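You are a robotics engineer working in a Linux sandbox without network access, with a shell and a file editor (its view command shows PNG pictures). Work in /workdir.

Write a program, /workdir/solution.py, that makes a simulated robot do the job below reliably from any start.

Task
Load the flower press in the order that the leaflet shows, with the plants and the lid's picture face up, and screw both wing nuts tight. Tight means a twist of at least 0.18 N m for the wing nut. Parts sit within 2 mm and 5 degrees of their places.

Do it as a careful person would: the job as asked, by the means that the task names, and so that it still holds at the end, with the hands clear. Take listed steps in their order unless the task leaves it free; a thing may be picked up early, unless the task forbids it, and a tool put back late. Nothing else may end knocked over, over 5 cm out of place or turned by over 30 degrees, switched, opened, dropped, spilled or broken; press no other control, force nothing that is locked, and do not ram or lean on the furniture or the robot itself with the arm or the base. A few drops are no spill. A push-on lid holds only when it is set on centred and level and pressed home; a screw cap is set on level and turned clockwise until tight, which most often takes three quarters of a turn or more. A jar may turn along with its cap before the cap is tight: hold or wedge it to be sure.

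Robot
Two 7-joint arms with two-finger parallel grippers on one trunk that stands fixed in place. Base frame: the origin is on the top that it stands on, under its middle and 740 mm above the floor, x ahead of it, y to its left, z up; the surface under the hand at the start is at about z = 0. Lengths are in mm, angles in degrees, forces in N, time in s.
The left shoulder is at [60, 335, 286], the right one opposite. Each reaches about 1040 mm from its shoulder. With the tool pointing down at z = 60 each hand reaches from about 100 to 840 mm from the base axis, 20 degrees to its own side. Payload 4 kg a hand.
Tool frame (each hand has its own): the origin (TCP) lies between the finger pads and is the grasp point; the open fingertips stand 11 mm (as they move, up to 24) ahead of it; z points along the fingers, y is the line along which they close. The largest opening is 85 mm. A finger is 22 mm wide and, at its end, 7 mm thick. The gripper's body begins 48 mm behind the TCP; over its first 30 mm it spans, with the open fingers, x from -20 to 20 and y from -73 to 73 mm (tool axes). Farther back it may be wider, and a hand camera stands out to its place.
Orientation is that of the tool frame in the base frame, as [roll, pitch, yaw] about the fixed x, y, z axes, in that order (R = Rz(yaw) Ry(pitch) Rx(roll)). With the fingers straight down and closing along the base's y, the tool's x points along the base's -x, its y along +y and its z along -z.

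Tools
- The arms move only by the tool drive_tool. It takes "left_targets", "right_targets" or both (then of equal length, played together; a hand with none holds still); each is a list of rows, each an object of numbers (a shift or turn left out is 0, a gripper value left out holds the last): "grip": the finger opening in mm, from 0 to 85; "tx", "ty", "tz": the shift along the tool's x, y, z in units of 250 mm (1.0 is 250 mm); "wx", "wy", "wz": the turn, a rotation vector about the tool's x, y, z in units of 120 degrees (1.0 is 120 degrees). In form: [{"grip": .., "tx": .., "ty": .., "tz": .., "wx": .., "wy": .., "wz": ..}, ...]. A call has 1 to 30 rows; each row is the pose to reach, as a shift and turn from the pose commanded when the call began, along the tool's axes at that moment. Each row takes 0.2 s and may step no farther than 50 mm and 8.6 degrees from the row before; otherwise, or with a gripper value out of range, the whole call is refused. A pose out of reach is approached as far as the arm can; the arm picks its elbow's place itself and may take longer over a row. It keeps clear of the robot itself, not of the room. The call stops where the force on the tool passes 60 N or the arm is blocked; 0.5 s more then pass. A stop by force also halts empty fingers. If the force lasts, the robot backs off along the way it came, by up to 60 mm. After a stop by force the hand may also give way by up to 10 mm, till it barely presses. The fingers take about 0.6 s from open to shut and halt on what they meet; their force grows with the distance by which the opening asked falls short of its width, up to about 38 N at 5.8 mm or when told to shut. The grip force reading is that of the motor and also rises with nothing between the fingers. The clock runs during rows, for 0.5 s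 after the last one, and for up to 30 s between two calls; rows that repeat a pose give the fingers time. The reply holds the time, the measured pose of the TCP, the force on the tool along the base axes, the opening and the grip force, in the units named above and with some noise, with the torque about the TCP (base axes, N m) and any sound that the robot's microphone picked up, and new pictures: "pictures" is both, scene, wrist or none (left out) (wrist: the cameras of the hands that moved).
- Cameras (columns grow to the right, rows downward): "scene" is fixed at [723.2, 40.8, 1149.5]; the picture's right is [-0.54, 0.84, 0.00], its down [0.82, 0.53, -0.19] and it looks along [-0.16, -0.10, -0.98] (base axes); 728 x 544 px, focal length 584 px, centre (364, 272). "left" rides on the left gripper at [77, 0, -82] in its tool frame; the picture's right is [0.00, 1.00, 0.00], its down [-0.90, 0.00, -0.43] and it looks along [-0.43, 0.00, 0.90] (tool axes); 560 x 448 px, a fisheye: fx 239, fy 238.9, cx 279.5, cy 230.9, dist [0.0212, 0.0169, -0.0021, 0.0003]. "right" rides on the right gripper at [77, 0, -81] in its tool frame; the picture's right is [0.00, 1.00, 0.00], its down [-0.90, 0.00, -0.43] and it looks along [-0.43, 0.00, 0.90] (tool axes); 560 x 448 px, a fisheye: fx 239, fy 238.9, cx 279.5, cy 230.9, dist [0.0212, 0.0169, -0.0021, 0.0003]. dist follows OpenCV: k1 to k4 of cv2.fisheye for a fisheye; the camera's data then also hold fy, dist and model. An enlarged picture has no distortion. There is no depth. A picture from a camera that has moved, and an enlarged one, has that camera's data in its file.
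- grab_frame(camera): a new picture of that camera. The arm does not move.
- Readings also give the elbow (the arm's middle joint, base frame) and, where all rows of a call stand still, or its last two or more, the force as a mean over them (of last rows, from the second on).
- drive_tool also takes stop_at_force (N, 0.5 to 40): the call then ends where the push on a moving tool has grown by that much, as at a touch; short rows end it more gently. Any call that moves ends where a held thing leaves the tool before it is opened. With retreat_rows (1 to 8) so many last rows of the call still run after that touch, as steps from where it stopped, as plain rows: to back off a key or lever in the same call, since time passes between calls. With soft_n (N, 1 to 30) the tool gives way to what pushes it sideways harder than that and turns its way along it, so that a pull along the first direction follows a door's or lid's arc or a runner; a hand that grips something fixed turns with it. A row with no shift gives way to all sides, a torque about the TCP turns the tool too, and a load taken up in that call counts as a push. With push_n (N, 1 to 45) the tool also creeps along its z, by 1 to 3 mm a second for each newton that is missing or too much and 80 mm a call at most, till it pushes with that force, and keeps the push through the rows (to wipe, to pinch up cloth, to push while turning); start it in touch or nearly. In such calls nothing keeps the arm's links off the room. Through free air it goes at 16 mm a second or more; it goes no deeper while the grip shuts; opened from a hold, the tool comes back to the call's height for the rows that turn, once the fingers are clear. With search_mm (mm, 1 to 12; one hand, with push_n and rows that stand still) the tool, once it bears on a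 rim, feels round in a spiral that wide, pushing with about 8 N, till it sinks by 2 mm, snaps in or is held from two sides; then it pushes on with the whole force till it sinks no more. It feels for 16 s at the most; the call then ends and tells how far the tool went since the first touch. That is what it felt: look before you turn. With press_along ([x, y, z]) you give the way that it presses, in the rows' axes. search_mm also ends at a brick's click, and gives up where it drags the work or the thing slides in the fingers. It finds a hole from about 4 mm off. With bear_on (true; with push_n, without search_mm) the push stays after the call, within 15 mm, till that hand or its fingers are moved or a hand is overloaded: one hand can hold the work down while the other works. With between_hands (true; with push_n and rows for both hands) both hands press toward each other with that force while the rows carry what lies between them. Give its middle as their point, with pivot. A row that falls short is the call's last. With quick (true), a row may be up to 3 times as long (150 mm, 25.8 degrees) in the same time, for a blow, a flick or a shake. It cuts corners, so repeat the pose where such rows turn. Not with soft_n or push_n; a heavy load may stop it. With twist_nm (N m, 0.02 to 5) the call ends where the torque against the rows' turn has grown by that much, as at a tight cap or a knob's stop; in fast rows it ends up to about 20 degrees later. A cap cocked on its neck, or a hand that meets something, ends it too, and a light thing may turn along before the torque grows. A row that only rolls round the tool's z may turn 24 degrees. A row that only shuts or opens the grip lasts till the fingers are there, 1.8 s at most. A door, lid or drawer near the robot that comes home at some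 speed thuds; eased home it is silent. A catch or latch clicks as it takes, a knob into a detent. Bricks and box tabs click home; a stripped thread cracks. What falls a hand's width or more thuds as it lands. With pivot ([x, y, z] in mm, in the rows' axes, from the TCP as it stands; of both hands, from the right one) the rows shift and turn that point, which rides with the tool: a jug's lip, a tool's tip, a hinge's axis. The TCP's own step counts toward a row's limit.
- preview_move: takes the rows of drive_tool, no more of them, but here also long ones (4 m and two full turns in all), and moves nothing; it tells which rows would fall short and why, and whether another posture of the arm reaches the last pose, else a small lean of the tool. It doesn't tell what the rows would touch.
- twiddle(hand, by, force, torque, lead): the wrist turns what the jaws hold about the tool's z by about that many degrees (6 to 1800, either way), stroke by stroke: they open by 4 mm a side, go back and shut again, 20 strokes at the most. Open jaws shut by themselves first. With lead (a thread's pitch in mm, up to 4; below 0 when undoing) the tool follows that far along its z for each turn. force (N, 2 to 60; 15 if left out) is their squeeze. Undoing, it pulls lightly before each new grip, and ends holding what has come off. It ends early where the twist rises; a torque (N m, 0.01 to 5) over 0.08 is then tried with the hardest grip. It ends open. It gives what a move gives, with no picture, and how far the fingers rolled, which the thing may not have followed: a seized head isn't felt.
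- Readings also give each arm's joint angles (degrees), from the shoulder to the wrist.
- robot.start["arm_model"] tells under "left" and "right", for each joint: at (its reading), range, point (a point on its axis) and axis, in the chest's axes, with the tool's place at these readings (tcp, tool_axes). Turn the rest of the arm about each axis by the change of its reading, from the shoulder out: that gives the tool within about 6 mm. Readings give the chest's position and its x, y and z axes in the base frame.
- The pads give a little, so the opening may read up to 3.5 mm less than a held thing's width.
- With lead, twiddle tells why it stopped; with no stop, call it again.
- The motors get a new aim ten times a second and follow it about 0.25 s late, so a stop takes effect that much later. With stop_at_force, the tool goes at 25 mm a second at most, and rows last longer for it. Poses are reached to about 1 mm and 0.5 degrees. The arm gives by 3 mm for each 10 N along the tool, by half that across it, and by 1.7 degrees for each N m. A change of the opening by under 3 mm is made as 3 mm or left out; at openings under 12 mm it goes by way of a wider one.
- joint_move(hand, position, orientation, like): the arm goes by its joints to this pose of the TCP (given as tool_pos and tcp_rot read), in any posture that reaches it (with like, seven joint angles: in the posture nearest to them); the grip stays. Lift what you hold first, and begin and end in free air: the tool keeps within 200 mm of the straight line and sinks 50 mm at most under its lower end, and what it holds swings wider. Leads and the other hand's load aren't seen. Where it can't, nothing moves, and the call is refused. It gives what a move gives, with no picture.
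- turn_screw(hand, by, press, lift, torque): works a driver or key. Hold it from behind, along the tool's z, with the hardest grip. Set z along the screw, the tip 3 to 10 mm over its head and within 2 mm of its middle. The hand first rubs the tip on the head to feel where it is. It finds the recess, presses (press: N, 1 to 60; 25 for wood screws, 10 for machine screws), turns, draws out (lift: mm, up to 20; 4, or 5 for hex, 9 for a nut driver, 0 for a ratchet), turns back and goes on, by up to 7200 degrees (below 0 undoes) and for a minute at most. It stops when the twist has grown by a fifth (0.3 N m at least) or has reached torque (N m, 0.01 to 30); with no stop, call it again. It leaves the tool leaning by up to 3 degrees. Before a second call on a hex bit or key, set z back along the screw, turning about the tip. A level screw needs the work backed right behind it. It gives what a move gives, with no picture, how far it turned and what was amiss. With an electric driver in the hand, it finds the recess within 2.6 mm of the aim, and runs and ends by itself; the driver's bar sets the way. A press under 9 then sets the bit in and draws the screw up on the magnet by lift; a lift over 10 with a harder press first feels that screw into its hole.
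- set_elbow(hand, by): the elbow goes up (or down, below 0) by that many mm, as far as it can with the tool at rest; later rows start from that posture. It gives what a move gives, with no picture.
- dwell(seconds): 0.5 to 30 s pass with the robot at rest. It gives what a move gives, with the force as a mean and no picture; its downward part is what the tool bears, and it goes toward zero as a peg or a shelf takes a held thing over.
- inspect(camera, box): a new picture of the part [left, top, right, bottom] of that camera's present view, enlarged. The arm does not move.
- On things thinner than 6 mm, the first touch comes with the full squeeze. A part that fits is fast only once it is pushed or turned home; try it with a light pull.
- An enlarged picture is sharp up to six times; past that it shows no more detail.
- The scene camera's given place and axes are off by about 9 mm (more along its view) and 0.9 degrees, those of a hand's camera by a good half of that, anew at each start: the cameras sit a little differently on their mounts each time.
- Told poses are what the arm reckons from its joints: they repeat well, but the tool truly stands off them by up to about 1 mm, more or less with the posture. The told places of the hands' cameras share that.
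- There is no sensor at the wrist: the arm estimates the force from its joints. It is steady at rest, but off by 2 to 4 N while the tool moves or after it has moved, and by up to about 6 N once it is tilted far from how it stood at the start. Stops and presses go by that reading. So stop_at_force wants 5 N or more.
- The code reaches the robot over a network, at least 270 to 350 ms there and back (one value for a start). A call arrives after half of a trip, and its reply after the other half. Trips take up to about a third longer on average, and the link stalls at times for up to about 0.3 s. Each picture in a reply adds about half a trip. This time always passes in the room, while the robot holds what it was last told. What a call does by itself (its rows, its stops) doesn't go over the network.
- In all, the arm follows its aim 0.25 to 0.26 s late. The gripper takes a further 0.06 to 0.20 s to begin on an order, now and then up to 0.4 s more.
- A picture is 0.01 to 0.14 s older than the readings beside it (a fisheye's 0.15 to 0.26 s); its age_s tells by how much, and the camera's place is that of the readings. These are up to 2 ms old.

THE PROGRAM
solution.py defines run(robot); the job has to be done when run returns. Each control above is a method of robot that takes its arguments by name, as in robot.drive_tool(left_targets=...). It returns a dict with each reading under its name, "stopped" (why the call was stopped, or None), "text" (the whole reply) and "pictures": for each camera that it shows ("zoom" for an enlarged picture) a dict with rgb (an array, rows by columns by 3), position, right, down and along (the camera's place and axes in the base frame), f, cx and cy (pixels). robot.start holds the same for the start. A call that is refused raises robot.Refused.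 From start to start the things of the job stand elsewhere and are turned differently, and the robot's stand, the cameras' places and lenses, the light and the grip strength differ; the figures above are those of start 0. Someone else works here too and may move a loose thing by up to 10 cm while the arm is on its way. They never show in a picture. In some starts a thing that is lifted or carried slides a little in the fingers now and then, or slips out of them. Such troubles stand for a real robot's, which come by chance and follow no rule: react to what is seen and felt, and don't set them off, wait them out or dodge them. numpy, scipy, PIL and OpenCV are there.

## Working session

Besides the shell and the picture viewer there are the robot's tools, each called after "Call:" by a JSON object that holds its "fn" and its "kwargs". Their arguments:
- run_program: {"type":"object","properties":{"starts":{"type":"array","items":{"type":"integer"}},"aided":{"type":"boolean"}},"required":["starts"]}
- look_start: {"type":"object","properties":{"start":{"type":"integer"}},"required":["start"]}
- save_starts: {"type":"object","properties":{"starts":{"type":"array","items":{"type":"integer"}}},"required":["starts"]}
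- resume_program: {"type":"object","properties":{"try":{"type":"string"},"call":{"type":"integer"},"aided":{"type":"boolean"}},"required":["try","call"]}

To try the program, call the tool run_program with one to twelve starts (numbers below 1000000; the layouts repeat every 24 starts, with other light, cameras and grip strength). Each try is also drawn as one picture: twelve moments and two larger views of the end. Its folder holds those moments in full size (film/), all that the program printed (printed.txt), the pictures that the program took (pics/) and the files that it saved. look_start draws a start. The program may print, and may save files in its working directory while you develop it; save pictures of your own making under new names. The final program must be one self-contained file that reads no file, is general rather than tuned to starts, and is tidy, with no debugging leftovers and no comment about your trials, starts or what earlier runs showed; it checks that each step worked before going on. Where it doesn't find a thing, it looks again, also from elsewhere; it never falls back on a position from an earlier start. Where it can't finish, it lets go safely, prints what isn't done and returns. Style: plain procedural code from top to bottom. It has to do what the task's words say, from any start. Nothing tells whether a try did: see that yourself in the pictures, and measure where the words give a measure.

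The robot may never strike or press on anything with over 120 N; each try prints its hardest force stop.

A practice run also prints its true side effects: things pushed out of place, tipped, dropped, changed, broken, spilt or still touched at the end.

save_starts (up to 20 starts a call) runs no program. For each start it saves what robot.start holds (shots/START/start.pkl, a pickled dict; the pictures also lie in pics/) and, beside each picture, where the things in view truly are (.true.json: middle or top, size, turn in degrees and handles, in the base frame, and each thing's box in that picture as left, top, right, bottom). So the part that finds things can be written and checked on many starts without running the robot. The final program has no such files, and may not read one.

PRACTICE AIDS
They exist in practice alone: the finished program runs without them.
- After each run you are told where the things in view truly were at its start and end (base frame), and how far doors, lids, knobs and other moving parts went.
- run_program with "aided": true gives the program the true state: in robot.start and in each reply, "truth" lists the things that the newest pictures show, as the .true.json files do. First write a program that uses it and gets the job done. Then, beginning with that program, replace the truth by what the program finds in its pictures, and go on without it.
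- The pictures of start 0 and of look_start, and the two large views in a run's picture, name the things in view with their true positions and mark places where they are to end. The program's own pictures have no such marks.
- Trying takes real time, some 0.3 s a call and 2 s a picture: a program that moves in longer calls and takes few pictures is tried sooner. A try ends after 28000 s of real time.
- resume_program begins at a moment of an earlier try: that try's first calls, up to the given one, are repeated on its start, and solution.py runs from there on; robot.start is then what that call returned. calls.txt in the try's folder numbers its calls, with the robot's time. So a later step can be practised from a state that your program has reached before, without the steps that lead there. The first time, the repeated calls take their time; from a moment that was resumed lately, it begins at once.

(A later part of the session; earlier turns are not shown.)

```bash
cd /workdir && cat parts/10_head* parts/20_geom* parts/30_motion* parts/40_cam*
```

```text
"""Load a flower press in the leaflet's order and screw both wing nuts tight.

Lengths are in mm and angles in degrees. A pose is a pair (position, rotation matrix).
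"""
from itertools import product

import cv2
import numpy as np
from scipy import ndimage
from scipy.optimize import least_squares
from scipy.spatial.transform import Rotation

# The parts of the kit.
ORDER = ["card", "daisy", "blotter", "card", "fern", "blotter", "card", "lid"]
PLATE = (196.0, 54.0)
THICK = {"card": 4.0, "daisy": 3.0, "fern": 3.0, "blotter": 3.0, "lid": 12.0, "base": 10.0}
BASE = (204.0, 62.0)
BASE_TOP, LID_TOP = 14.0, 50.0
BOLT_X, BOLT_TOP = 82.0, 60.0
BOARD_TOP, BLOCK_TOP = 9.0, 18.0
WASHER_R, WASHER_H = 10.0, 3.0
HUB_R, HUB_H = 6.4, 8.9
MIDDLE = {"washer": 1.5, "nut": 9.0}
WING = [(6.4, 1.8), (8.8, 2.0), (16.1, 10.3), (16.9, 15.9), (13.9, 18.7), (9.7, 17.8), (5.6, 9.4)]
WING_Y, WING_SPAN, WINGS_CLEAR = 1.65, 33.8, 45.0
PITCH, NUT_SEAT = 1.0, 52.0

# Twists in N m: a turn ends at the first, and the nut counts as tight over the second (the task asks for 0.18).
STOP_TWIST, TIGHT = 0.42, 0.32

# The hands.
HANDS = ("left", "right")
SIDE = {"left": 1.0, "right": -1.0}
OTHER = {"left": "right", "right": "left"}
WRIST_BACK = 310.0
VIEW_SLIP = 0.25
FREE_X = 420.0
X, Y, Z = np.eye(3)

# What the program knows while it runs.
state = {}


# ---------------------------------------------------------------- geometry

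def turn(vector):
    return Rotation.from_rotvec(vector, degrees=True).as_matrix()


def turn_of(matrix):
    return Rotation.from_matrix(matrix).as_rotvec(degrees=True)


def unit(vector):
    return vector / (np.linalg.norm(vector, axis=-1, keepdims=True) + 1e-12)


def wrap(angle, period=360.0):
    return (angle + period / 2) % period - period / 2


def heading(vector):
    return float(np.degrees(np.arctan2(vector[1], vector[0])))


def lean(vector):
    """The angle between a direction and straight up."""
    return float(np.degrees(np.arccos(np.clip(unit(vector)[2], -1, 1))))


def at_height(point, z):
    return np.array([point[0], point[1], z], float)


def flat_gap(a, b):
    return float(np.hypot(a[0] - b[0], a[1] - b[1]))


def down(yaw):
    """The tool pointing down, with its camera on the side that yaw points to."""
    return turn(yaw * Z) @ turn(180 * X)


def place(pose, points):
    return np.asarray(points) @ pose[1].T + pose[0]


def local(pose, points):
    return (np.asarray(points) - pose[0]) @ pose[1]


def compose(a, b):
    return place(a, b[0]), a[1] @ b[1]


def invert(pose):
    return -pose[0] @ pose[1], pose[1].T


def nudge(pose, step):
    """The pose shifted along and turned about the base axes, by six numbers."""
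    return pose[0] + step[:3], turn(step[3:6]) @ pose[1]


# ---------------------------------------------------------------- moving

def note(reply):
    """Keep the readings of a reply."""
    for hand in HANDS:
        if hand + "_tool_pos" in reply:
            state["pose"][hand] = (np.array(reply[hand + "_tool_pos"], float), Rotation.from_euler(
                "xyz", reply[hand + "_tcp_rot"], degrees=True).as_matrix())
            state["width"][hand] = reply[hand + "_gripper_width"]
            state["squeeze"][hand] = reply[hand + "_finger_force"]
            state["moment"][hand] = np.array(reply[hand + "_moment"], float)
            state["joints"][hand] = np.array(reply[hand + "_joint angles"], float)
    return reply


def pose_gap(a, b):
    return float(np.linalg.norm(a[0] - b[0])), float(np.linalg.norm(turn_of(a[1].T @ b[1])))


def row_to(start, pose):
    shift, spin = local(start, pose[0]) / 250, turn_of(start[1].T @ pose[1]) / 120
    return dict(zip(("tx", "ty", "tz", "wx", "wy", "wz"), map(float, (*shift, *spin))))


def between(a, b, step):
    """Evenly spaced poses from a to b, none farther from the last than a row may go."""
    spin = turn_of(a[1].T @ b[1])
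    count = int(max(1, np.ceil(np.linalg.norm(b[0] - a[0]) / step), np.ceil(np.linalg.norm(spin) / 8.0)))
    return [(a[0] + (b[0] - a[0]) * k / count, a[1] @ turn(spin * k / count)) for k in range(1, count + 1)]


def move(hand, *poses, grip=None, step=40.0, **options):
    """Drive through the poses in straight lines. Tells whether the last one was reached."""
    path = [state["aim"][hand]]
    for pose in poses:
        if max(pose_gap(path[-1], pose)) > 0.01:
            path += between(path[-1], pose, step)
    path = path[1:] + path[-1:]
    while path:
        start, count = state["aim"][hand], 1
        while count < min(len(path), 30) and pose_gap(start, path[count])[1] < 100:
            count += 1
        part, path = path[:count], path[count:]
        rows = [row_to(start, pose) for pose in part]
        if grip is not None:
            rows = [dict(row, grip=float(grip)) for row in rows]
        reply = note(state["robot"].drive_tool(**{hand + "_targets": rows}, **options))
        shift, spin = pose_gap(state["pose"][hand], part[-1])
        if reply["stopped"] or shift > 9 or spin > 4:
            state["aim"][hand] = state["pose"][hand]
            return False
        state["aim"][hand] = part[-1]
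    return True


def settle(hand, pose, tolerance=0.5, tries=4):
    """Go to a pose and correct what the readings show to be left over."""
    reached = move(hand, pose)
    for _ in range(tries):
        now, aim = state["pose"][hand], state["aim"][hand]
        shift, spin = pose_gap(now, pose)
        if not reached or (shift < tolerance and spin < 0.6 * tolerance):
            break
        better = nudge(aim, 0.7 * np.r_[pose[0] - now[0], turn_of(pose[1] @ now[1].T)])
        reached = move(hand, better)
    return reached


def ease(hand):
    """Stop pressing on what the tool touches, so that the arm doesn't spring when the fingers open."""
    return move(hand, (at_height(state["aim"][hand][0], state["pose"][hand][0][2]), state["aim"][hand][1]))


def set_grip(hand, opening):
    note(state["robot"].drive_tool(**{hand + "_targets": [{"grip": float(opening)}] * 2}))
    return state["width"][hand]


def tip_reach(opening):
    """How far the fingertips stand ahead of the TCP at an opening."""
    return np.sqrt(57.15 ** 2 - (opening / 2 - 5.5) ** 2) - 32.6


def raised(pose, by):
    return pose[0] + by * Z, pose[1]


def facing(hand, yaw):
    """The tool pointing down; the arms mirror each other, so yaw counts from ahead toward the other arm."""
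    return down(-SIDE[hand] * yaw)


def yaw_of(hand, axes):
    """The tool's turn about the vertical, counted so that the wrist never has to wind past its stop."""
    swing = np.cross(axes[:, 2], -Z)
    upright = turn(unit(swing) * lean(-axes[:, 2])) @ axes
    return wrap(-SIDE[hand] * heading(upright[:, 0]) - 2) + 2


def wrist_span(hand, pose):
    """How far the wrist would be from the shoulder."""
    return float(np.linalg.norm(place(pose, -WRIST_BACK * Z) - [60, 335 * SIDE[hand], 286]))


def raise_elbow(hand, slack):
    """The elbow drifts aside as the wrist works; bring it back up, away from the table and the leaflet."""
    if abs(state["joints"][hand][2] + 5) > slack:
        note(state["robot"].set_elbow(hand=hand, by=300))


def travel(hand, pose, height=100.0, **options):
    """Go to a pose by way of a safe height, keeping wide of the leaflet and the shoulder."""
    if not gripping(hand):
        raise_elbow(hand, 48)
    start = state["aim"][hand]
    first = (at_height(start[0], max(start[0][2], height)), start[1])
    last = (at_height(pose[0], max(pose[0][2], height)), pose[1])
    way = [first]
    if flat_gap(first[0], last[0]) > 150 and first[0][0] < FREE_X:
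        way.append((np.array([FREE_X, *first[0][1:]]), first[1]))
    entry = (np.array([FREE_X, *last[0][1:]]), last[1])
    ending = [entry, last] if flat_gap(first[0], last[0]) > 150 and last[0][0] < FREE_X else [last]
    wound = state["joints"][hand][6]
    yaws = wound + wrap(yaw_of(hand, first[1]) - wound), yaw_of(hand, last[1])
    count = int(abs(yaws[1] - yaws[0]) / 120) + 2
    for position, yaw in list(zip(np.linspace(way[-1][0], ending[0][0], count), np.linspace(*yaws, count)))[1:-1]:
        way.append((position, facing(hand, yaw)))
    return move(hand, *way, *ending, pose, **options)


def park(hand):
    pose = (np.array([440, 450 * SIDE[hand], 230.0]), facing(hand, 110))
    if pose_gap(state["aim"][hand], pose)[0] > 5:
        travel(hand, pose, 130)


# ---------------------------------------------------------------- pictures

def make_view(picture, hand):
    axes = np.column_stack([picture["right"], picture["down"], picture["along"]])
    return {"hand": hand, "rgb": np.asarray(picture["rgb"], np.float32),
            "told": (np.array(picture["position"], float), Rotation.from_matrix(axes).as_matrix()),
            "f": np.array([picture["f"], picture.get("fy", picture["f"])]),
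            "c": np.array([picture["cx"], picture["cy"]]), "dist": picture.get("dist")}


def camera_pose(view, mount=None):
    """Where the camera was, with the error of its mount taken out."""
    mount = state["mount"][view["hand"]] if mount is None else mount
    return compose(view["told"], (mount[:3], turn(mount[3:])))


def project(view, points, mount=None):
    q = local(camera_pose(view, mount), points)
    if view["dist"] is None:
        return q[..., :2] / np.maximum(q[..., 2:], 1e-3) * view["f"] + view["c"]
    radius = np.hypot(q[..., 0], q[..., 1]) + 1e-9
    angle = np.arctan2(radius, q[..., 2])
    bent = angle * np.polyval([*view["dist"][::-1], 1.0], angle ** 2)
    return q[..., :2] * (bent / radius)[..., None] * view["f"] + view["c"]


def sample(image, pixels):
    pixels = np.clip(pixels, -10, 4000).astype(np.float32)
    return cv2.remap(image, pixels[..., 0], pixels[..., 1], cv2.INTER_LINEAR)


def in_picture(view, pixels, margin=2.0):
    height, width = view["rgb"].shape[:2]
    inside = ((pixels[..., 0] > margin) & (pixels[..., 0] < width - 1 - margin)
              & (pixels[..., 1] > margin) & (pixels[..., 1] < height - 1 - margin))
    if view["dist"] is not None:
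        inside &= np.linalg.norm(pixels - view["c"], axis=-1) < 0.485 * width - margin
    return inside


def plane_view(view, pose, size, scale):
    """The picture laid on the x-y plane of a pose; rows run along x and columns along y."""
    x = (np.arange(int(size[0] * scale) + 1)) / scale - size[0] / 2
    y = (np.arange(int(size[1] * scale) + 1)) / scale - size[1] / 2
    grid = np.stack(np.broadcast_arrays(x[:, None], y[None, :], 0.0), axis=-1)
    points = place(pose, grid)
    pixels = project(view, points)
    return sample(view["rgb"], pixels), in_picture(view, pixels), points


def is_mat(rgb):
    """The green of the cutting mat."""
    red, green, blue = rgb[..., 0], rgb[..., 1], rgb[..., 2]
    return (green > 1.1 * red + 4) & (green * green > 1.38 * red * blue)
```

```bash
cd /workdir && cat parts/45_look* parts/50_plates* parts/60_calib* parts/65_press*
```

```text
def look(hand):
    view = make_view(state["robot"].grab_frame(camera=hand)["pictures"][hand], hand)
    return dict(view, width=state["width"].get(hand))


def lens_now(hand):
    """A view without a picture of where the hand's camera is now."""
    return dict(state["lens"][hand], told=compose(state["pose"][hand], state["seat"][hand]))


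def zoom(hand, point, radius):
    """An enlarged picture of the given radius round a point."""
    lens = lens_now(hand)
    half = max(radius * lens["f"][0] / np.linalg.norm(point - camera_pose(lens)[0]), 20)
    size = np.array(lens["rgb"].shape[1::-1])
    half = min(half, size[1] / 2 - 1)
    middle = np.clip(project(lens, point), half, size - half)
    box = [int(round(value)) for value in (*(middle - half), *(middle + half))]
    view = make_view(state["robot"].inspect(camera=hand, box=box)["pictures"]["zoom"], hand)
    return dict(view, width=state["width"][hand])


def tool_pose(view):
    return compose(view["told"], invert(state["seat"][view["hand"]]))


def behind_gripper(view, points):
    """Which points the hand's own fingers and body hide from its camera."""
    hidden = np.zeros(points.shape[:-1], bool)
    if view.get("width") is None:
        return hidden
    tool = tool_pose(view)
    eye, points = local(tool, camera_pose(view)[0]), local(tool, points)
    half, tip = view["width"] / 2, tip_reach(view["width"])
    for plane in (20, 13, 6, 0, -6, -13, -20):
        share = (plane - eye[0]) / np.minimum(points[..., 0] - eye[0], -1e-6)
        y = np.abs(eye[1] + share * (points[..., 1] - eye[1]))
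        z = eye[2] + share * (points[..., 2] - eye[2])
        inner = 8 + (half - 8) * (z + 50) / (tip + 14)
        solid = (z < tip - 34) & (y < half + 36) & ((y > inner) | (z < -50))
        if abs(plane) < 15:
            solid |= (z < tip + 2) & (y > half - 1.5) & (y < half + 15)
        hidden |= solid & (share < 1)
    return hidden


def find_edges(view, points, tangents, reach, darker=0.5):
    """The strongest edge across each point of an anticlockwise outline; one with a dark inside counts by darker."""
    pixels = project(view, points)
    along = unit(project(view, points + 0.1 * tangents) - pixels)
    across = np.column_stack([-along[:, 1], along[:, 0]])
    scale = view["f"][0] / np.linalg.norm(points - camera_pose(view)[0], axis=1)
    span = np.maximum(reach * scale, 2.0)
    offsets = np.linspace(-1, 1, 41) * span[:, None]
    line = pixels[:, None] + offsets[..., None] * across[:, None]
    change = sum(sample(view["rgb"], line + (shift * along - 0.9 * across)[:, None])
                 - sample(view["rgb"], line + (shift * along + 0.9 * across)[:, None]) for shift in (-1.5, 0, 1.5)) / 3
    strength = np.linalg.norm(change, axis=2) * np.where(change.sum(axis=2) > 0, 1.0, darker)
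    rows, best = np.arange(len(points)), np.argmax(strength[:, 1:-1], axis=1) + 1
    before, peak, after = strength[rows, best - 1], strength[rows, best], strength[rows, best + 1]
    offset = offsets[rows, best] + span / 40 * np.clip((before - after) / np.minimum(before - 2 * peak + after, -1e-6), -1, 1)
    visible = in_picture(view, pixels, span + 3) & ~behind_gripper(view, points)
    good = visible & (peak > 8) & (peak >= before) & (peak >= after)
    return pixels + offset[:, None] * across, across, scale, visible, good


def plate_outline(kind, eye):
    """Points and tangents of a plate's silhouette as seen from eye; the origin is the middle of its top."""
    size = BASE if kind == "base" else PLATE
    points, tangents = [], []
    for outward, half, length, gap in ((X, size[0], size[1], 1.5), (Y, size[1], size[0], 3.0)):
        for normal in (outward, -outward):
            tangent = np.cross(Z, normal)
            runs = np.arange(9 - length / 2, length / 2 - 8.9, gap)
            depth = THICK[kind] if eye @ normal > half / 2 else 0.0
            points.append(normal * half / 2 + runs[:, None] * tangent - depth * Z)
            tangents.append(np.tile(tangent, (len(runs), 1)))
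    return np.vstack(points), np.vstack(tangents)


def outline_edges(view, pose, kind, reach):
    points, tangents = plate_outline(kind, local(pose, camera_pose(view)[0]))
    pixels, across, scale, visible, good = find_edges(view, place(pose, points), tangents @ pose[1].T, reach)
    sides = np.argmax(tangents @ np.array([X, Y, -X, -Y]).T, axis=1)
    return {"view": view, "points": points[good], "pixels": pixels[good], "across": across[good],
            "scale": scale[good], "sides": sides[good], "visible": np.bincount(sides[visible], minlength=4)}


def misfit(edges, pose, swell, mount=None):
    """Pixel distances of found edges from the model; bright things look larger by swell."""
    model = project(edges["view"], place(pose, edges["points"]), mount)
    return ((model - edges["pixels"]) * edges["across"]).sum(axis=1) + swell


def fit_plate(views, pose, kind, reaches=(6, 3, 1.5, 0.8), tilt=5.0, height=10.0):
    """Fit a plate's outline to pictures. Gives its pose and the share of the outline that was found."""
    spread = np.array([30, 30, height, tilt, tilt, 20, 0.15])
    step = np.zeros(7)
    for reach in reaches:
        found = [outline_edges(view, nudge(pose, step), kind, reach) for view in views]
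        if sum(len(edges["points"]) for edges in found) < 25:
            return pose, 0.0

        def residuals(x):
            errors = np.concatenate([misfit(edges, nudge(pose, x), x[6]) for edges in found])
            return np.r_[np.arcsinh(errors / 0.5), x / spread]

        step = least_squares(residuals, step, loss="soft_l1", x_scale=np.minimum(spread, 1), max_nfev=25).x
    pose = nudge(pose, step)
    close = sum(np.bincount(edges["sides"], np.abs(misfit(edges, pose, step[6])) < np.maximum(0.8, 0.3 * edges["scale"]), 4)
                for edges in found)
    visible = sum(edges["visible"] for edges in found)
    worst = np.min(close / np.maximum(visible, 1), where=visible > 8, initial=1.0)
    return pose, 0.65 * close.sum() / max(visible.sum(), 1) + 0.35 * worst


def edge_maps(view, blur):
    """For eight directions, how clearly each pixel lies on an edge across that direction (0 to 1)."""
    image = cv2.GaussianBlur(view["rgb"], (0, 0), blur)
    dx, dy = (cv2.Sobel(image, cv2.CV_32F, *order) * (blur / 3.2) for order in ((1, 0), (0, 1)))
    xx, xy, yy = (dx * dx).sum(axis=2), (dx * dy).sum(axis=2), (dy * dy).sum(axis=2)
    size = np.sqrt(xx + yy)
    direction = 0.5 * np.arctan2(2 * xy, xx - yy)
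    clear = size / (size + 14)
    return np.array([clear * np.cos(direction - k * np.pi / 8) ** 8 for k in range(8)], np.float32)


def shift_scores(view, maps, points, tangents, reach, even=False):
    """How well a model's edges fit for each shift of up to reach pixels; with even, all directions count alike."""
    pixels = project(view, points)
    along = project(view, points + 0.1 * tangents) - pixels
    bins = np.round(np.arctan2(along[:, 0], -along[:, 1]) * 8 / np.pi).astype(int) % 8
    usable = in_picture(view, pixels, reach + 1)
    weights = 1 / np.maximum(np.bincount(bins, minlength=8), 4) if even else np.ones(8)
    total = np.zeros((2 * reach + 1, 2 * reach + 1), np.float32)
    for k, (column, row) in zip(bins[usable], np.round(pixels[usable]).astype(int)):
        total += float(weights[k]) * maps[k, row - reach:row + reach + 1, column - reach:column + reach + 1]
    return total / float(weights[bins].sum())


def on_plane(view, pixel, z):
    """The point at height z that a pixel of an enlarged picture shows."""
    eye, axes = camera_pose(view)
    ray = axes @ np.append((pixel - view["c"]) / view["f"], 1.0)
    return eye + ray * (z - eye[2]) / ray[2]


def ring(centre, radius, count):
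    angles = np.arange(count) * 2 * np.pi / count
    outward = np.column_stack([np.cos(angles), np.sin(angles), np.zeros(count)])
    return centre + radius * outward, np.cross(Z, outward)


def best_shift(view, points, tangents, centre, reach):
    """Slide a level model over an enlarged picture. Gives where its centre fits best, and how well."""
    scale = view["f"][0] / np.linalg.norm(centre - camera_pose(view)[0])
    span = int(reach * scale)
    scores = shift_scores(view, edge_maps(view, max(0.12 * scale, 1.0)), points, tangents, span)
    scores = cv2.GaussianBlur(scores, (0, 0), 0.06 * scale)
    row, column = np.unravel_index(np.argmax(scores), scores.shape)
    return on_plane(view, project(view, centre) + [column - span, row - span], centre[2]), float(scores.max())


# ---------------------------------------------------------------- finding the plates

def outline_scores(image, seen, size):
    """For each pixel of a 2 mm grid: how well a bright upright rectangle of that size fits there."""
    length, width = int(round(size[0] / 4)), int(round(size[1] / 4))
    sides = []
    for axis, half, span in ((0, length, 2 * width - 5), (1, width, 2 * length - 7)):
        step = np.roll(image, -1, axis) - np.roll(image, 1, axis)
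        known = np.roll(seen, -2, axis) & np.roll(seen, 2, axis)
        window = (span, 1) if axis == 0 else (1, span)
        slack = np.ones((3, 1) if axis == 0 else (1, 3), np.uint8)
        for sign in (1, -1):
            edge = np.where(known, np.clip(-sign * step / 0.2, 0, 1), 0.3).astype(np.float32)
            edge = cv2.dilate(cv2.blur(edge, window), slack)
            sides.append(np.roll(edge, -sign * half, axis))
    sides = np.array(sides)
    return 0.6 * sides.mean(axis=0) + 0.4 * sides.min(axis=0)


def rectangles(view, centre, reach, z, size):
    """Poses at which rectangles of that size seem to lie near a place, the best first."""
    side = 2 * reach + size[0] + 20
    rgb, seen, points = plane_view(view, (at_height(centre, z), np.eye(3)), (side, side), 0.5)
    mat = cv2.blur(is_mat(rgb).astype(np.float32), (2, 2))
    bright = np.log(np.maximum(rgb[..., 0], rgb[..., 2]) + 20) - 0.4 * mat
    stack = np.dstack([bright, seen, mat]).astype(np.float32)
    middle = (len(stack) - 1) / 2
    found = []
    for yaw in np.arange(0, 180, 2.0):
        warp = cv2.getRotationMatrix2D((middle, middle), -yaw, 1)
        turned = cv2.warpAffine(stack, warp, stack.shape[:2])
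        score = outline_scores(turned[..., 0], turned[..., 1] > 0.9, size)
        inner = cv2.blur(turned[..., 1:], (int(size[1] / 2) - 4, int(size[0] / 2) - 4))
        score = cv2.blur(score, (3, 3)) * (inner[..., 0] > 0.8) * (inner[..., 1] < 0.55)
        for row, column in zip(*np.nonzero((score > 0.5) & (score == cv2.dilate(score, np.ones((9, 9)))))):
            offset = turn(yaw * Z) @ [2 * (row - middle), 2 * (column - middle), 0]
            if np.hypot(*offset[:2]) < reach:
                found.append((score[row, column], at_height(centre, z) + offset, yaw))
    poses = []
    for _, position, yaw in sorted(found, key=lambda item: -item[0]):
        if all(flat_gap(position, other[0]) > 35 for other in poses):
            poses.append((position, turn(yaw * Z)))
    return poses


def kind_in(view, pose):
    """Which plate an enlarged picture of its middle shows, told by its print against its own ground; or None."""
    rgb, seen, points = plane_view(view, pose, (70, 42), 2.0)
    seen &= ~behind_gripper(view, points)
    if seen.mean() < 0.3:
        return None
    colours = rgb[seen] + 5
    red, green, blue = colours.T
    if np.mean(green * green < 0.85 * red * blue) > 0.25:
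        return "daisy"
    ground = np.median(colours[blue >= np.percentile(blue, 60)], axis=0)
    red, green, blue = (colours / ground).T
    if np.mean((green > 1.12 * red) & (green > 1.12 * blue)) > 0.08:
        return "fern"
    if np.mean((red > 1.05 * green) & (green < 0.8)) > 0.15:
        return "lid" if ground[2] < ground[0] else None
    if np.percentile(green, 10) < 0.6 or np.mean(is_mat(colours)) > 0.5:
        return None
    return "blotter" if ground[2] > 0.88 * ground[1] else "card"


def has_hole(view, pose):
    """Whether a hole shows where a plate has the one that is nearer to the camera."""
    end = np.sign(local(pose, camera_pose(view)[0])[0])
    rgb, seen, points = plane_view(view, (place(pose, end * BOLT_X * X), pose[1]), (16, 24), 1.0)
    red = cv2.blur(rgb[..., 0], (3, 3))
    hidden = not seen.all() or behind_gripper(view, points).any()
    return hidden or red[3:-3, 7:-7].min() < 0.85 * np.median(red)


def part_of_press(kind, pose):
    """Whether something that looks like a loose plate is the top of the stack."""
    if flat_gap(pose[0], state["press"][0]) > 15:
        return False
    return kind == state["stack"][-1] if state["stack"] else lean(pose[1][:, 2]) < 5 and pose[0][2] < 30


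def overlap(a, b):
    x, y, _ = local(a, b[0])
    return abs(x) < 120 and abs(y) < 15 and abs(a[1][:, 0] @ b[1][:, 0]) > 0.95


def by_leaflet(point):
    """Whether a point lies where the leaflet stands, whose pictures look like the parts."""
    return point[0] < 335 and abs(point[1] - state["press"][0][1]) < 210


def plates_in(views, centre, reach, heights, known=()):
    """The poses of the plates that the pictures show near a place, the nearest first."""
    guesses = [guess for z in heights for view in views for guess in rectangles(view, centre, reach, z, PLATE)]
    found = []
    for guess in [*known, *guesses]:
        if all(flat_gap(guess[0], pose[0]) > 6 for support, pose in found if support > 0.9):
            pose, support = fit_plate(views, guess, "card", (8, 5, 3, 1.5))
            holed = flat_gap(pose[0], state["press"][0]) < 100 or any(has_hole(view, pose) for view in views)
            lying = lean(pose[1][:, 2]) < 32 and -8 < pose[0][2] < 75
            if support > 0.7 and holed and lying and not by_leaflet(pose[0]):
                found.append((support, pose))
    poses = []
    for _, pose in sorted(found, key=lambda item: -item[0]):
        if not any(overlap(other, pose) for other in poses):
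            poses.append(pose)
    return sorted(poses, key=lambda pose: flat_gap(pose[0], centre))


def remember(kind, pose):
    state["plates"] = [plate for plate in state["plates"] if flat_gap(plate["pose"][0], pose[0]) > 25]
    if kind is not None and not part_of_press(kind, pose):
        state["plates"].append({"kind": kind, "pose": pose})


def survey_plates(hand, x, y, heights=(20, 5)):
    """Look down from two places at a height and list the loose plates that both pictures agree on."""
    park(OTHER[hand])
    views = []
    for aside in (35, -35):
        travel(hand, (np.array([max(x, 370), y + aside, 215.0]), facing(hand, 175)), 130, grip=85)
        views.append(look(hand))
    keep("survey", views)
    for pose in plates_in(views, np.array([x, y, 0.0]), 260, heights):
        if all(flat_gap(plate["pose"][0], pose[0]) > 15 for plate in state["plates"]):
            close = zoom(hand, pose[0], 40)
            kind = kind_in(close, pose)
            keep("kind", close, pose, kind)
            say("plate", kind, pose[0], heading(pose[1][:, 0]), lean(pose[1][:, 2]))
            remember(kind, pose)

# ---------------------------------------------------------------- calibrating

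def solve_mount(views, poses):
    """The error of the camera's mount that makes several pictures of the bare base agree."""
    found = [outline_edges(view, pose, "base", 1.0) for view, pose in zip(views, poses)]
    middle = at_height(np.mean([pose[0] for pose in poses], axis=0), BASE_TOP)

    def base_at(x):
        return middle + [x[6], x[7], 0], turn((heading(poses[0][1][:, 0]) + x[8]) * Z)

    def residuals(x):
        return np.concatenate([misfit(edges, base_at(x), x[9], x[:6]) for edges in found] + [x[9:] / 0.5])

    result = least_squares(residuals, np.zeros(10), loss="soft_l1", f_scale=0.3)
    worst = max(np.median(np.abs(misfit(edges, base_at(result.x), result.x[9], result.x[:6]))) for edges in found)
    return result.x[:6], base_at(result.x), worst


def base_in(view, centre, reach):
    """The bare base in one picture, or None."""
    best, least = None, np.inf
    guesses = [guess for z in (0, -7, 7) for guess in rectangles(view, centre, reach, centre[2] + z, BASE)]
    for guess in guesses:
        pose, support = fit_plate([view], guess, "base", (10, 6, 3, 1.5), tilt=1.0)
        rim, _, _ = plane_view(view, pose, (BASE[0] + 16, BASE[1] + 30), 0.5)
        alone = np.mean(is_mat(rim[:, [0, -1]]))
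        doubt = 1 - support + 1 - alone + abs(pose[0][2] - centre[2]) / 60
        if support > 0.7 and alone > 0.5 and doubt < least:
            best, least = pose, doubt
    return best if best is None or best[1][1, 0] > 0 else (best[0], best[1] @ turn(180 * Z))


def find_base(hand):
    for x, y in ((500, 0), (500, 120), (500, -120), (600, 0)):
        travel(hand, (np.array([x, y, 200.0]), down(180)), 130, grip=85)
        base = base_in(look(hand), np.array([x - 20, y, BASE_TOP]), 200)
        if base is not None:
            return base
    return None


def refine_height(hand):
    """Take the last error out of the camera's height: a bolt tip has to stay put when it is seen from all sides."""
    axes, guess = facing(hand, 90), bolt_tip(-SIDE[hand] * np.sign(state["press"][1][1, 0]))
    slopes, tips = [], []
    for offset in (70 * X, 70 * axes[:, 0], -70 * X, -25 * axes[:, 0]):
        travel(hand, camera_over(hand, guess + offset, axes, 92), 92)
        tip = find_bolt(hand, guess)
        if tip is not None:
            ray = tip - camera_pose(lens_now(hand))[0]
            slopes.append(ray[:2] / ray[2])
            tips.append(tip[:2])
    if len(tips) < 3:
        return False
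    slopes, tips = slopes - np.mean(slopes, axis=0), tips - np.mean(tips, axis=0)
    rise = np.sum(slopes * tips) / np.sum(slopes * slopes)
    say("rise", rise, (tips - rise * slopes).round(2).tolist())
    state["mount"][hand][:3] += rise * -Z @ state["seat"][hand][1]
    return np.abs(tips - rise * slopes).max() < 1.0


def calibrate(hand):
    """Measure how the hand's camera sits on its mount, from several views of the bare base."""
    park(OTHER[hand])
    for _ in range(3):
        base = state.get("press") or find_base(hand)
        if base is None:
            return False
        views, poses = [], []
        for yaw, x, y, z in ((180, 30, 0, 180), (180, 30, 0, 90), (90, 0, -40, 90), (0, -30, 0, 90),
                             (90, 90, -40, 130), (90, -70, -40, 130)):
            travel(hand, (at_height(base[0], z) + [x, -SIDE[hand] * y, 0], facing(hand, yaw)), 90, grip=85)
            view = look(hand)
            keep("calib", view)
            pose = base_in(view, base[0], 60)
            if pose is not None:
                views.append(view)
                poses.append(pose)
        state.pop("press", None)
        if len(views) >= 5:
            mount, base, worst = solve_mount(views, poses)
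            say("cal", hand, len(views), mount, base[0], heading(base[1][:, 0]), worst)
            if worst < 1.2:
                state["mount"][hand], state["press"] = mount, base
                if refine_height(hand):
                    return True
    return False


# ---------------------------------------------------------------- finding the press

def bolt_tip(end):
    return at_height(place(state["press"], end * BOLT_X * X), BOLT_TOP)


def bolt_edges(tip, eye):
    """The edges that the end of a bolt shows: its flat top, its chamfer and the sides of its shank."""
    flat, flat_tangents = ring(tip, 2.0, 24)
    rim, rim_tangents = ring(tip - 1.5 * Z, 3.0, 32)
    away = unit(at_height(tip - eye, 0))
    outer = (rim - tip) @ away > -0.5
    shank = np.array([tip + side * 3 * np.cross(Z, away) - depth * Z for side in (1, -1) for depth in np.arange(2.5, 7)])
    return (np.vstack([flat, rim[outer], shank]),
            np.vstack([flat_tangents, rim_tangents[outer], np.tile(Z, (len(shank), 1))]))


def find_bolt(hand, guess, reach=6):
    view = zoom(hand, guess, reach + 8)
    tip, score = best_shift(view, *bolt_edges(guess, camera_pose(view)[0]), guess, reach)
    keep("bolt", view, guess, tip)
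    say("bolt", tip - guess, score)
    return tip if score > 0.44 else None


def camera_over(hand, point, axes, z):
    """The tool pose at height z that puts its camera straight over a point."""
    return at_height(point - axes @ camera_seat(hand), z), axes


def camera_seat(hand):
    return place(state["seat"][hand], state["mount"][hand][:3])


def stack_height():
    return BASE_TOP + sum(THICK[kind] for kind in state["stack"])


def press_in(view, centre, reach):
    """The press in one picture, by the outline of what lies on top of it, or None."""
    top = state["stack"][-1] if state["stack"] else "base"
    best, least = None, 0.9
    for guess in rectangles(view, centre, reach, stack_height(), BASE if len(state["stack"]) < 4 else PLATE):
        pose, support = fit_plate([view], guess, top, (5, 3, 1.5), tilt=0.5, height=1.0)
        rim, _, _ = plane_view(view, pose, (BASE[0] + 16, BASE[1] + 70), 0.5)
        doubt = 1 - support + 1 - np.mean(is_mat(rim[:, [0, -1]]))
        doubt += any(flat_gap(plate["pose"][0], pose[0]) < 10 for plate in state["plates"])
        say("  press?", pose[0], support, doubt)
        if doubt < least:
            best, least = pose, doubt
    if best is None:
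        return None
    yaw = heading(state["press"][1][:, 0])
    return at_height(best[0], BASE_TOP), turn((yaw + wrap(heading(best[1][:, 0]) - yaw, 180)) * Z)


def search_press(hand, axes, attempt):
    """Look for the press from higher up, past whatever the hand holds."""
    press = state["press"]
    side = (1, -1)[attempt % 2] * np.sign(press[1][0, 1])
    target = place(press, [40 * np.sign(axes[:, 0] @ press[1][:, 0]), 130 * side, 0])
    target[0] = max(target[0], 370)
    travel(hand, camera_over(hand, target, axes, 190 + 20 * attempt), 110)
    view = look(hand)
    keep("search", view)
    state["press"] = press_in(view, press[0], 160) or press


def measure_press(hand, axes, z, aside):
    """Find both bolt tips past a held plate, with the tool turned so and the camera that far to their side."""
    for attempt in range(4):
        press = state["press"]
        toward = np.sign(axes[:, 0] @ press[1][:, 0])
        beside = aside * press[1][:, 1] * np.sign(press[1][0, 1]) * (1, -1)[attempt // 2]
        tips = {}
        for end in (-toward, toward):
            travel(hand, camera_over(hand, bolt_tip(end) + beside, axes, z), z, step=30)
            if not gripping(hand):
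                return False
            tips[end] = find_bolt(hand, bolt_tip(end))
            if tips[end] is None:
                break
        else:
            say("spacing", np.linalg.norm(tips[1] - tips[-1]))
            if abs(np.linalg.norm(tips[1] - tips[-1]) - 2 * BOLT_X) < 1.6:
                state["press"] = (at_height((tips[1] + tips[-1]) / 2, BASE_TOP), turn(heading(tips[1] - tips[-1]) * Z))
                return True
        search_press(hand, axes, attempt)
    return False
```

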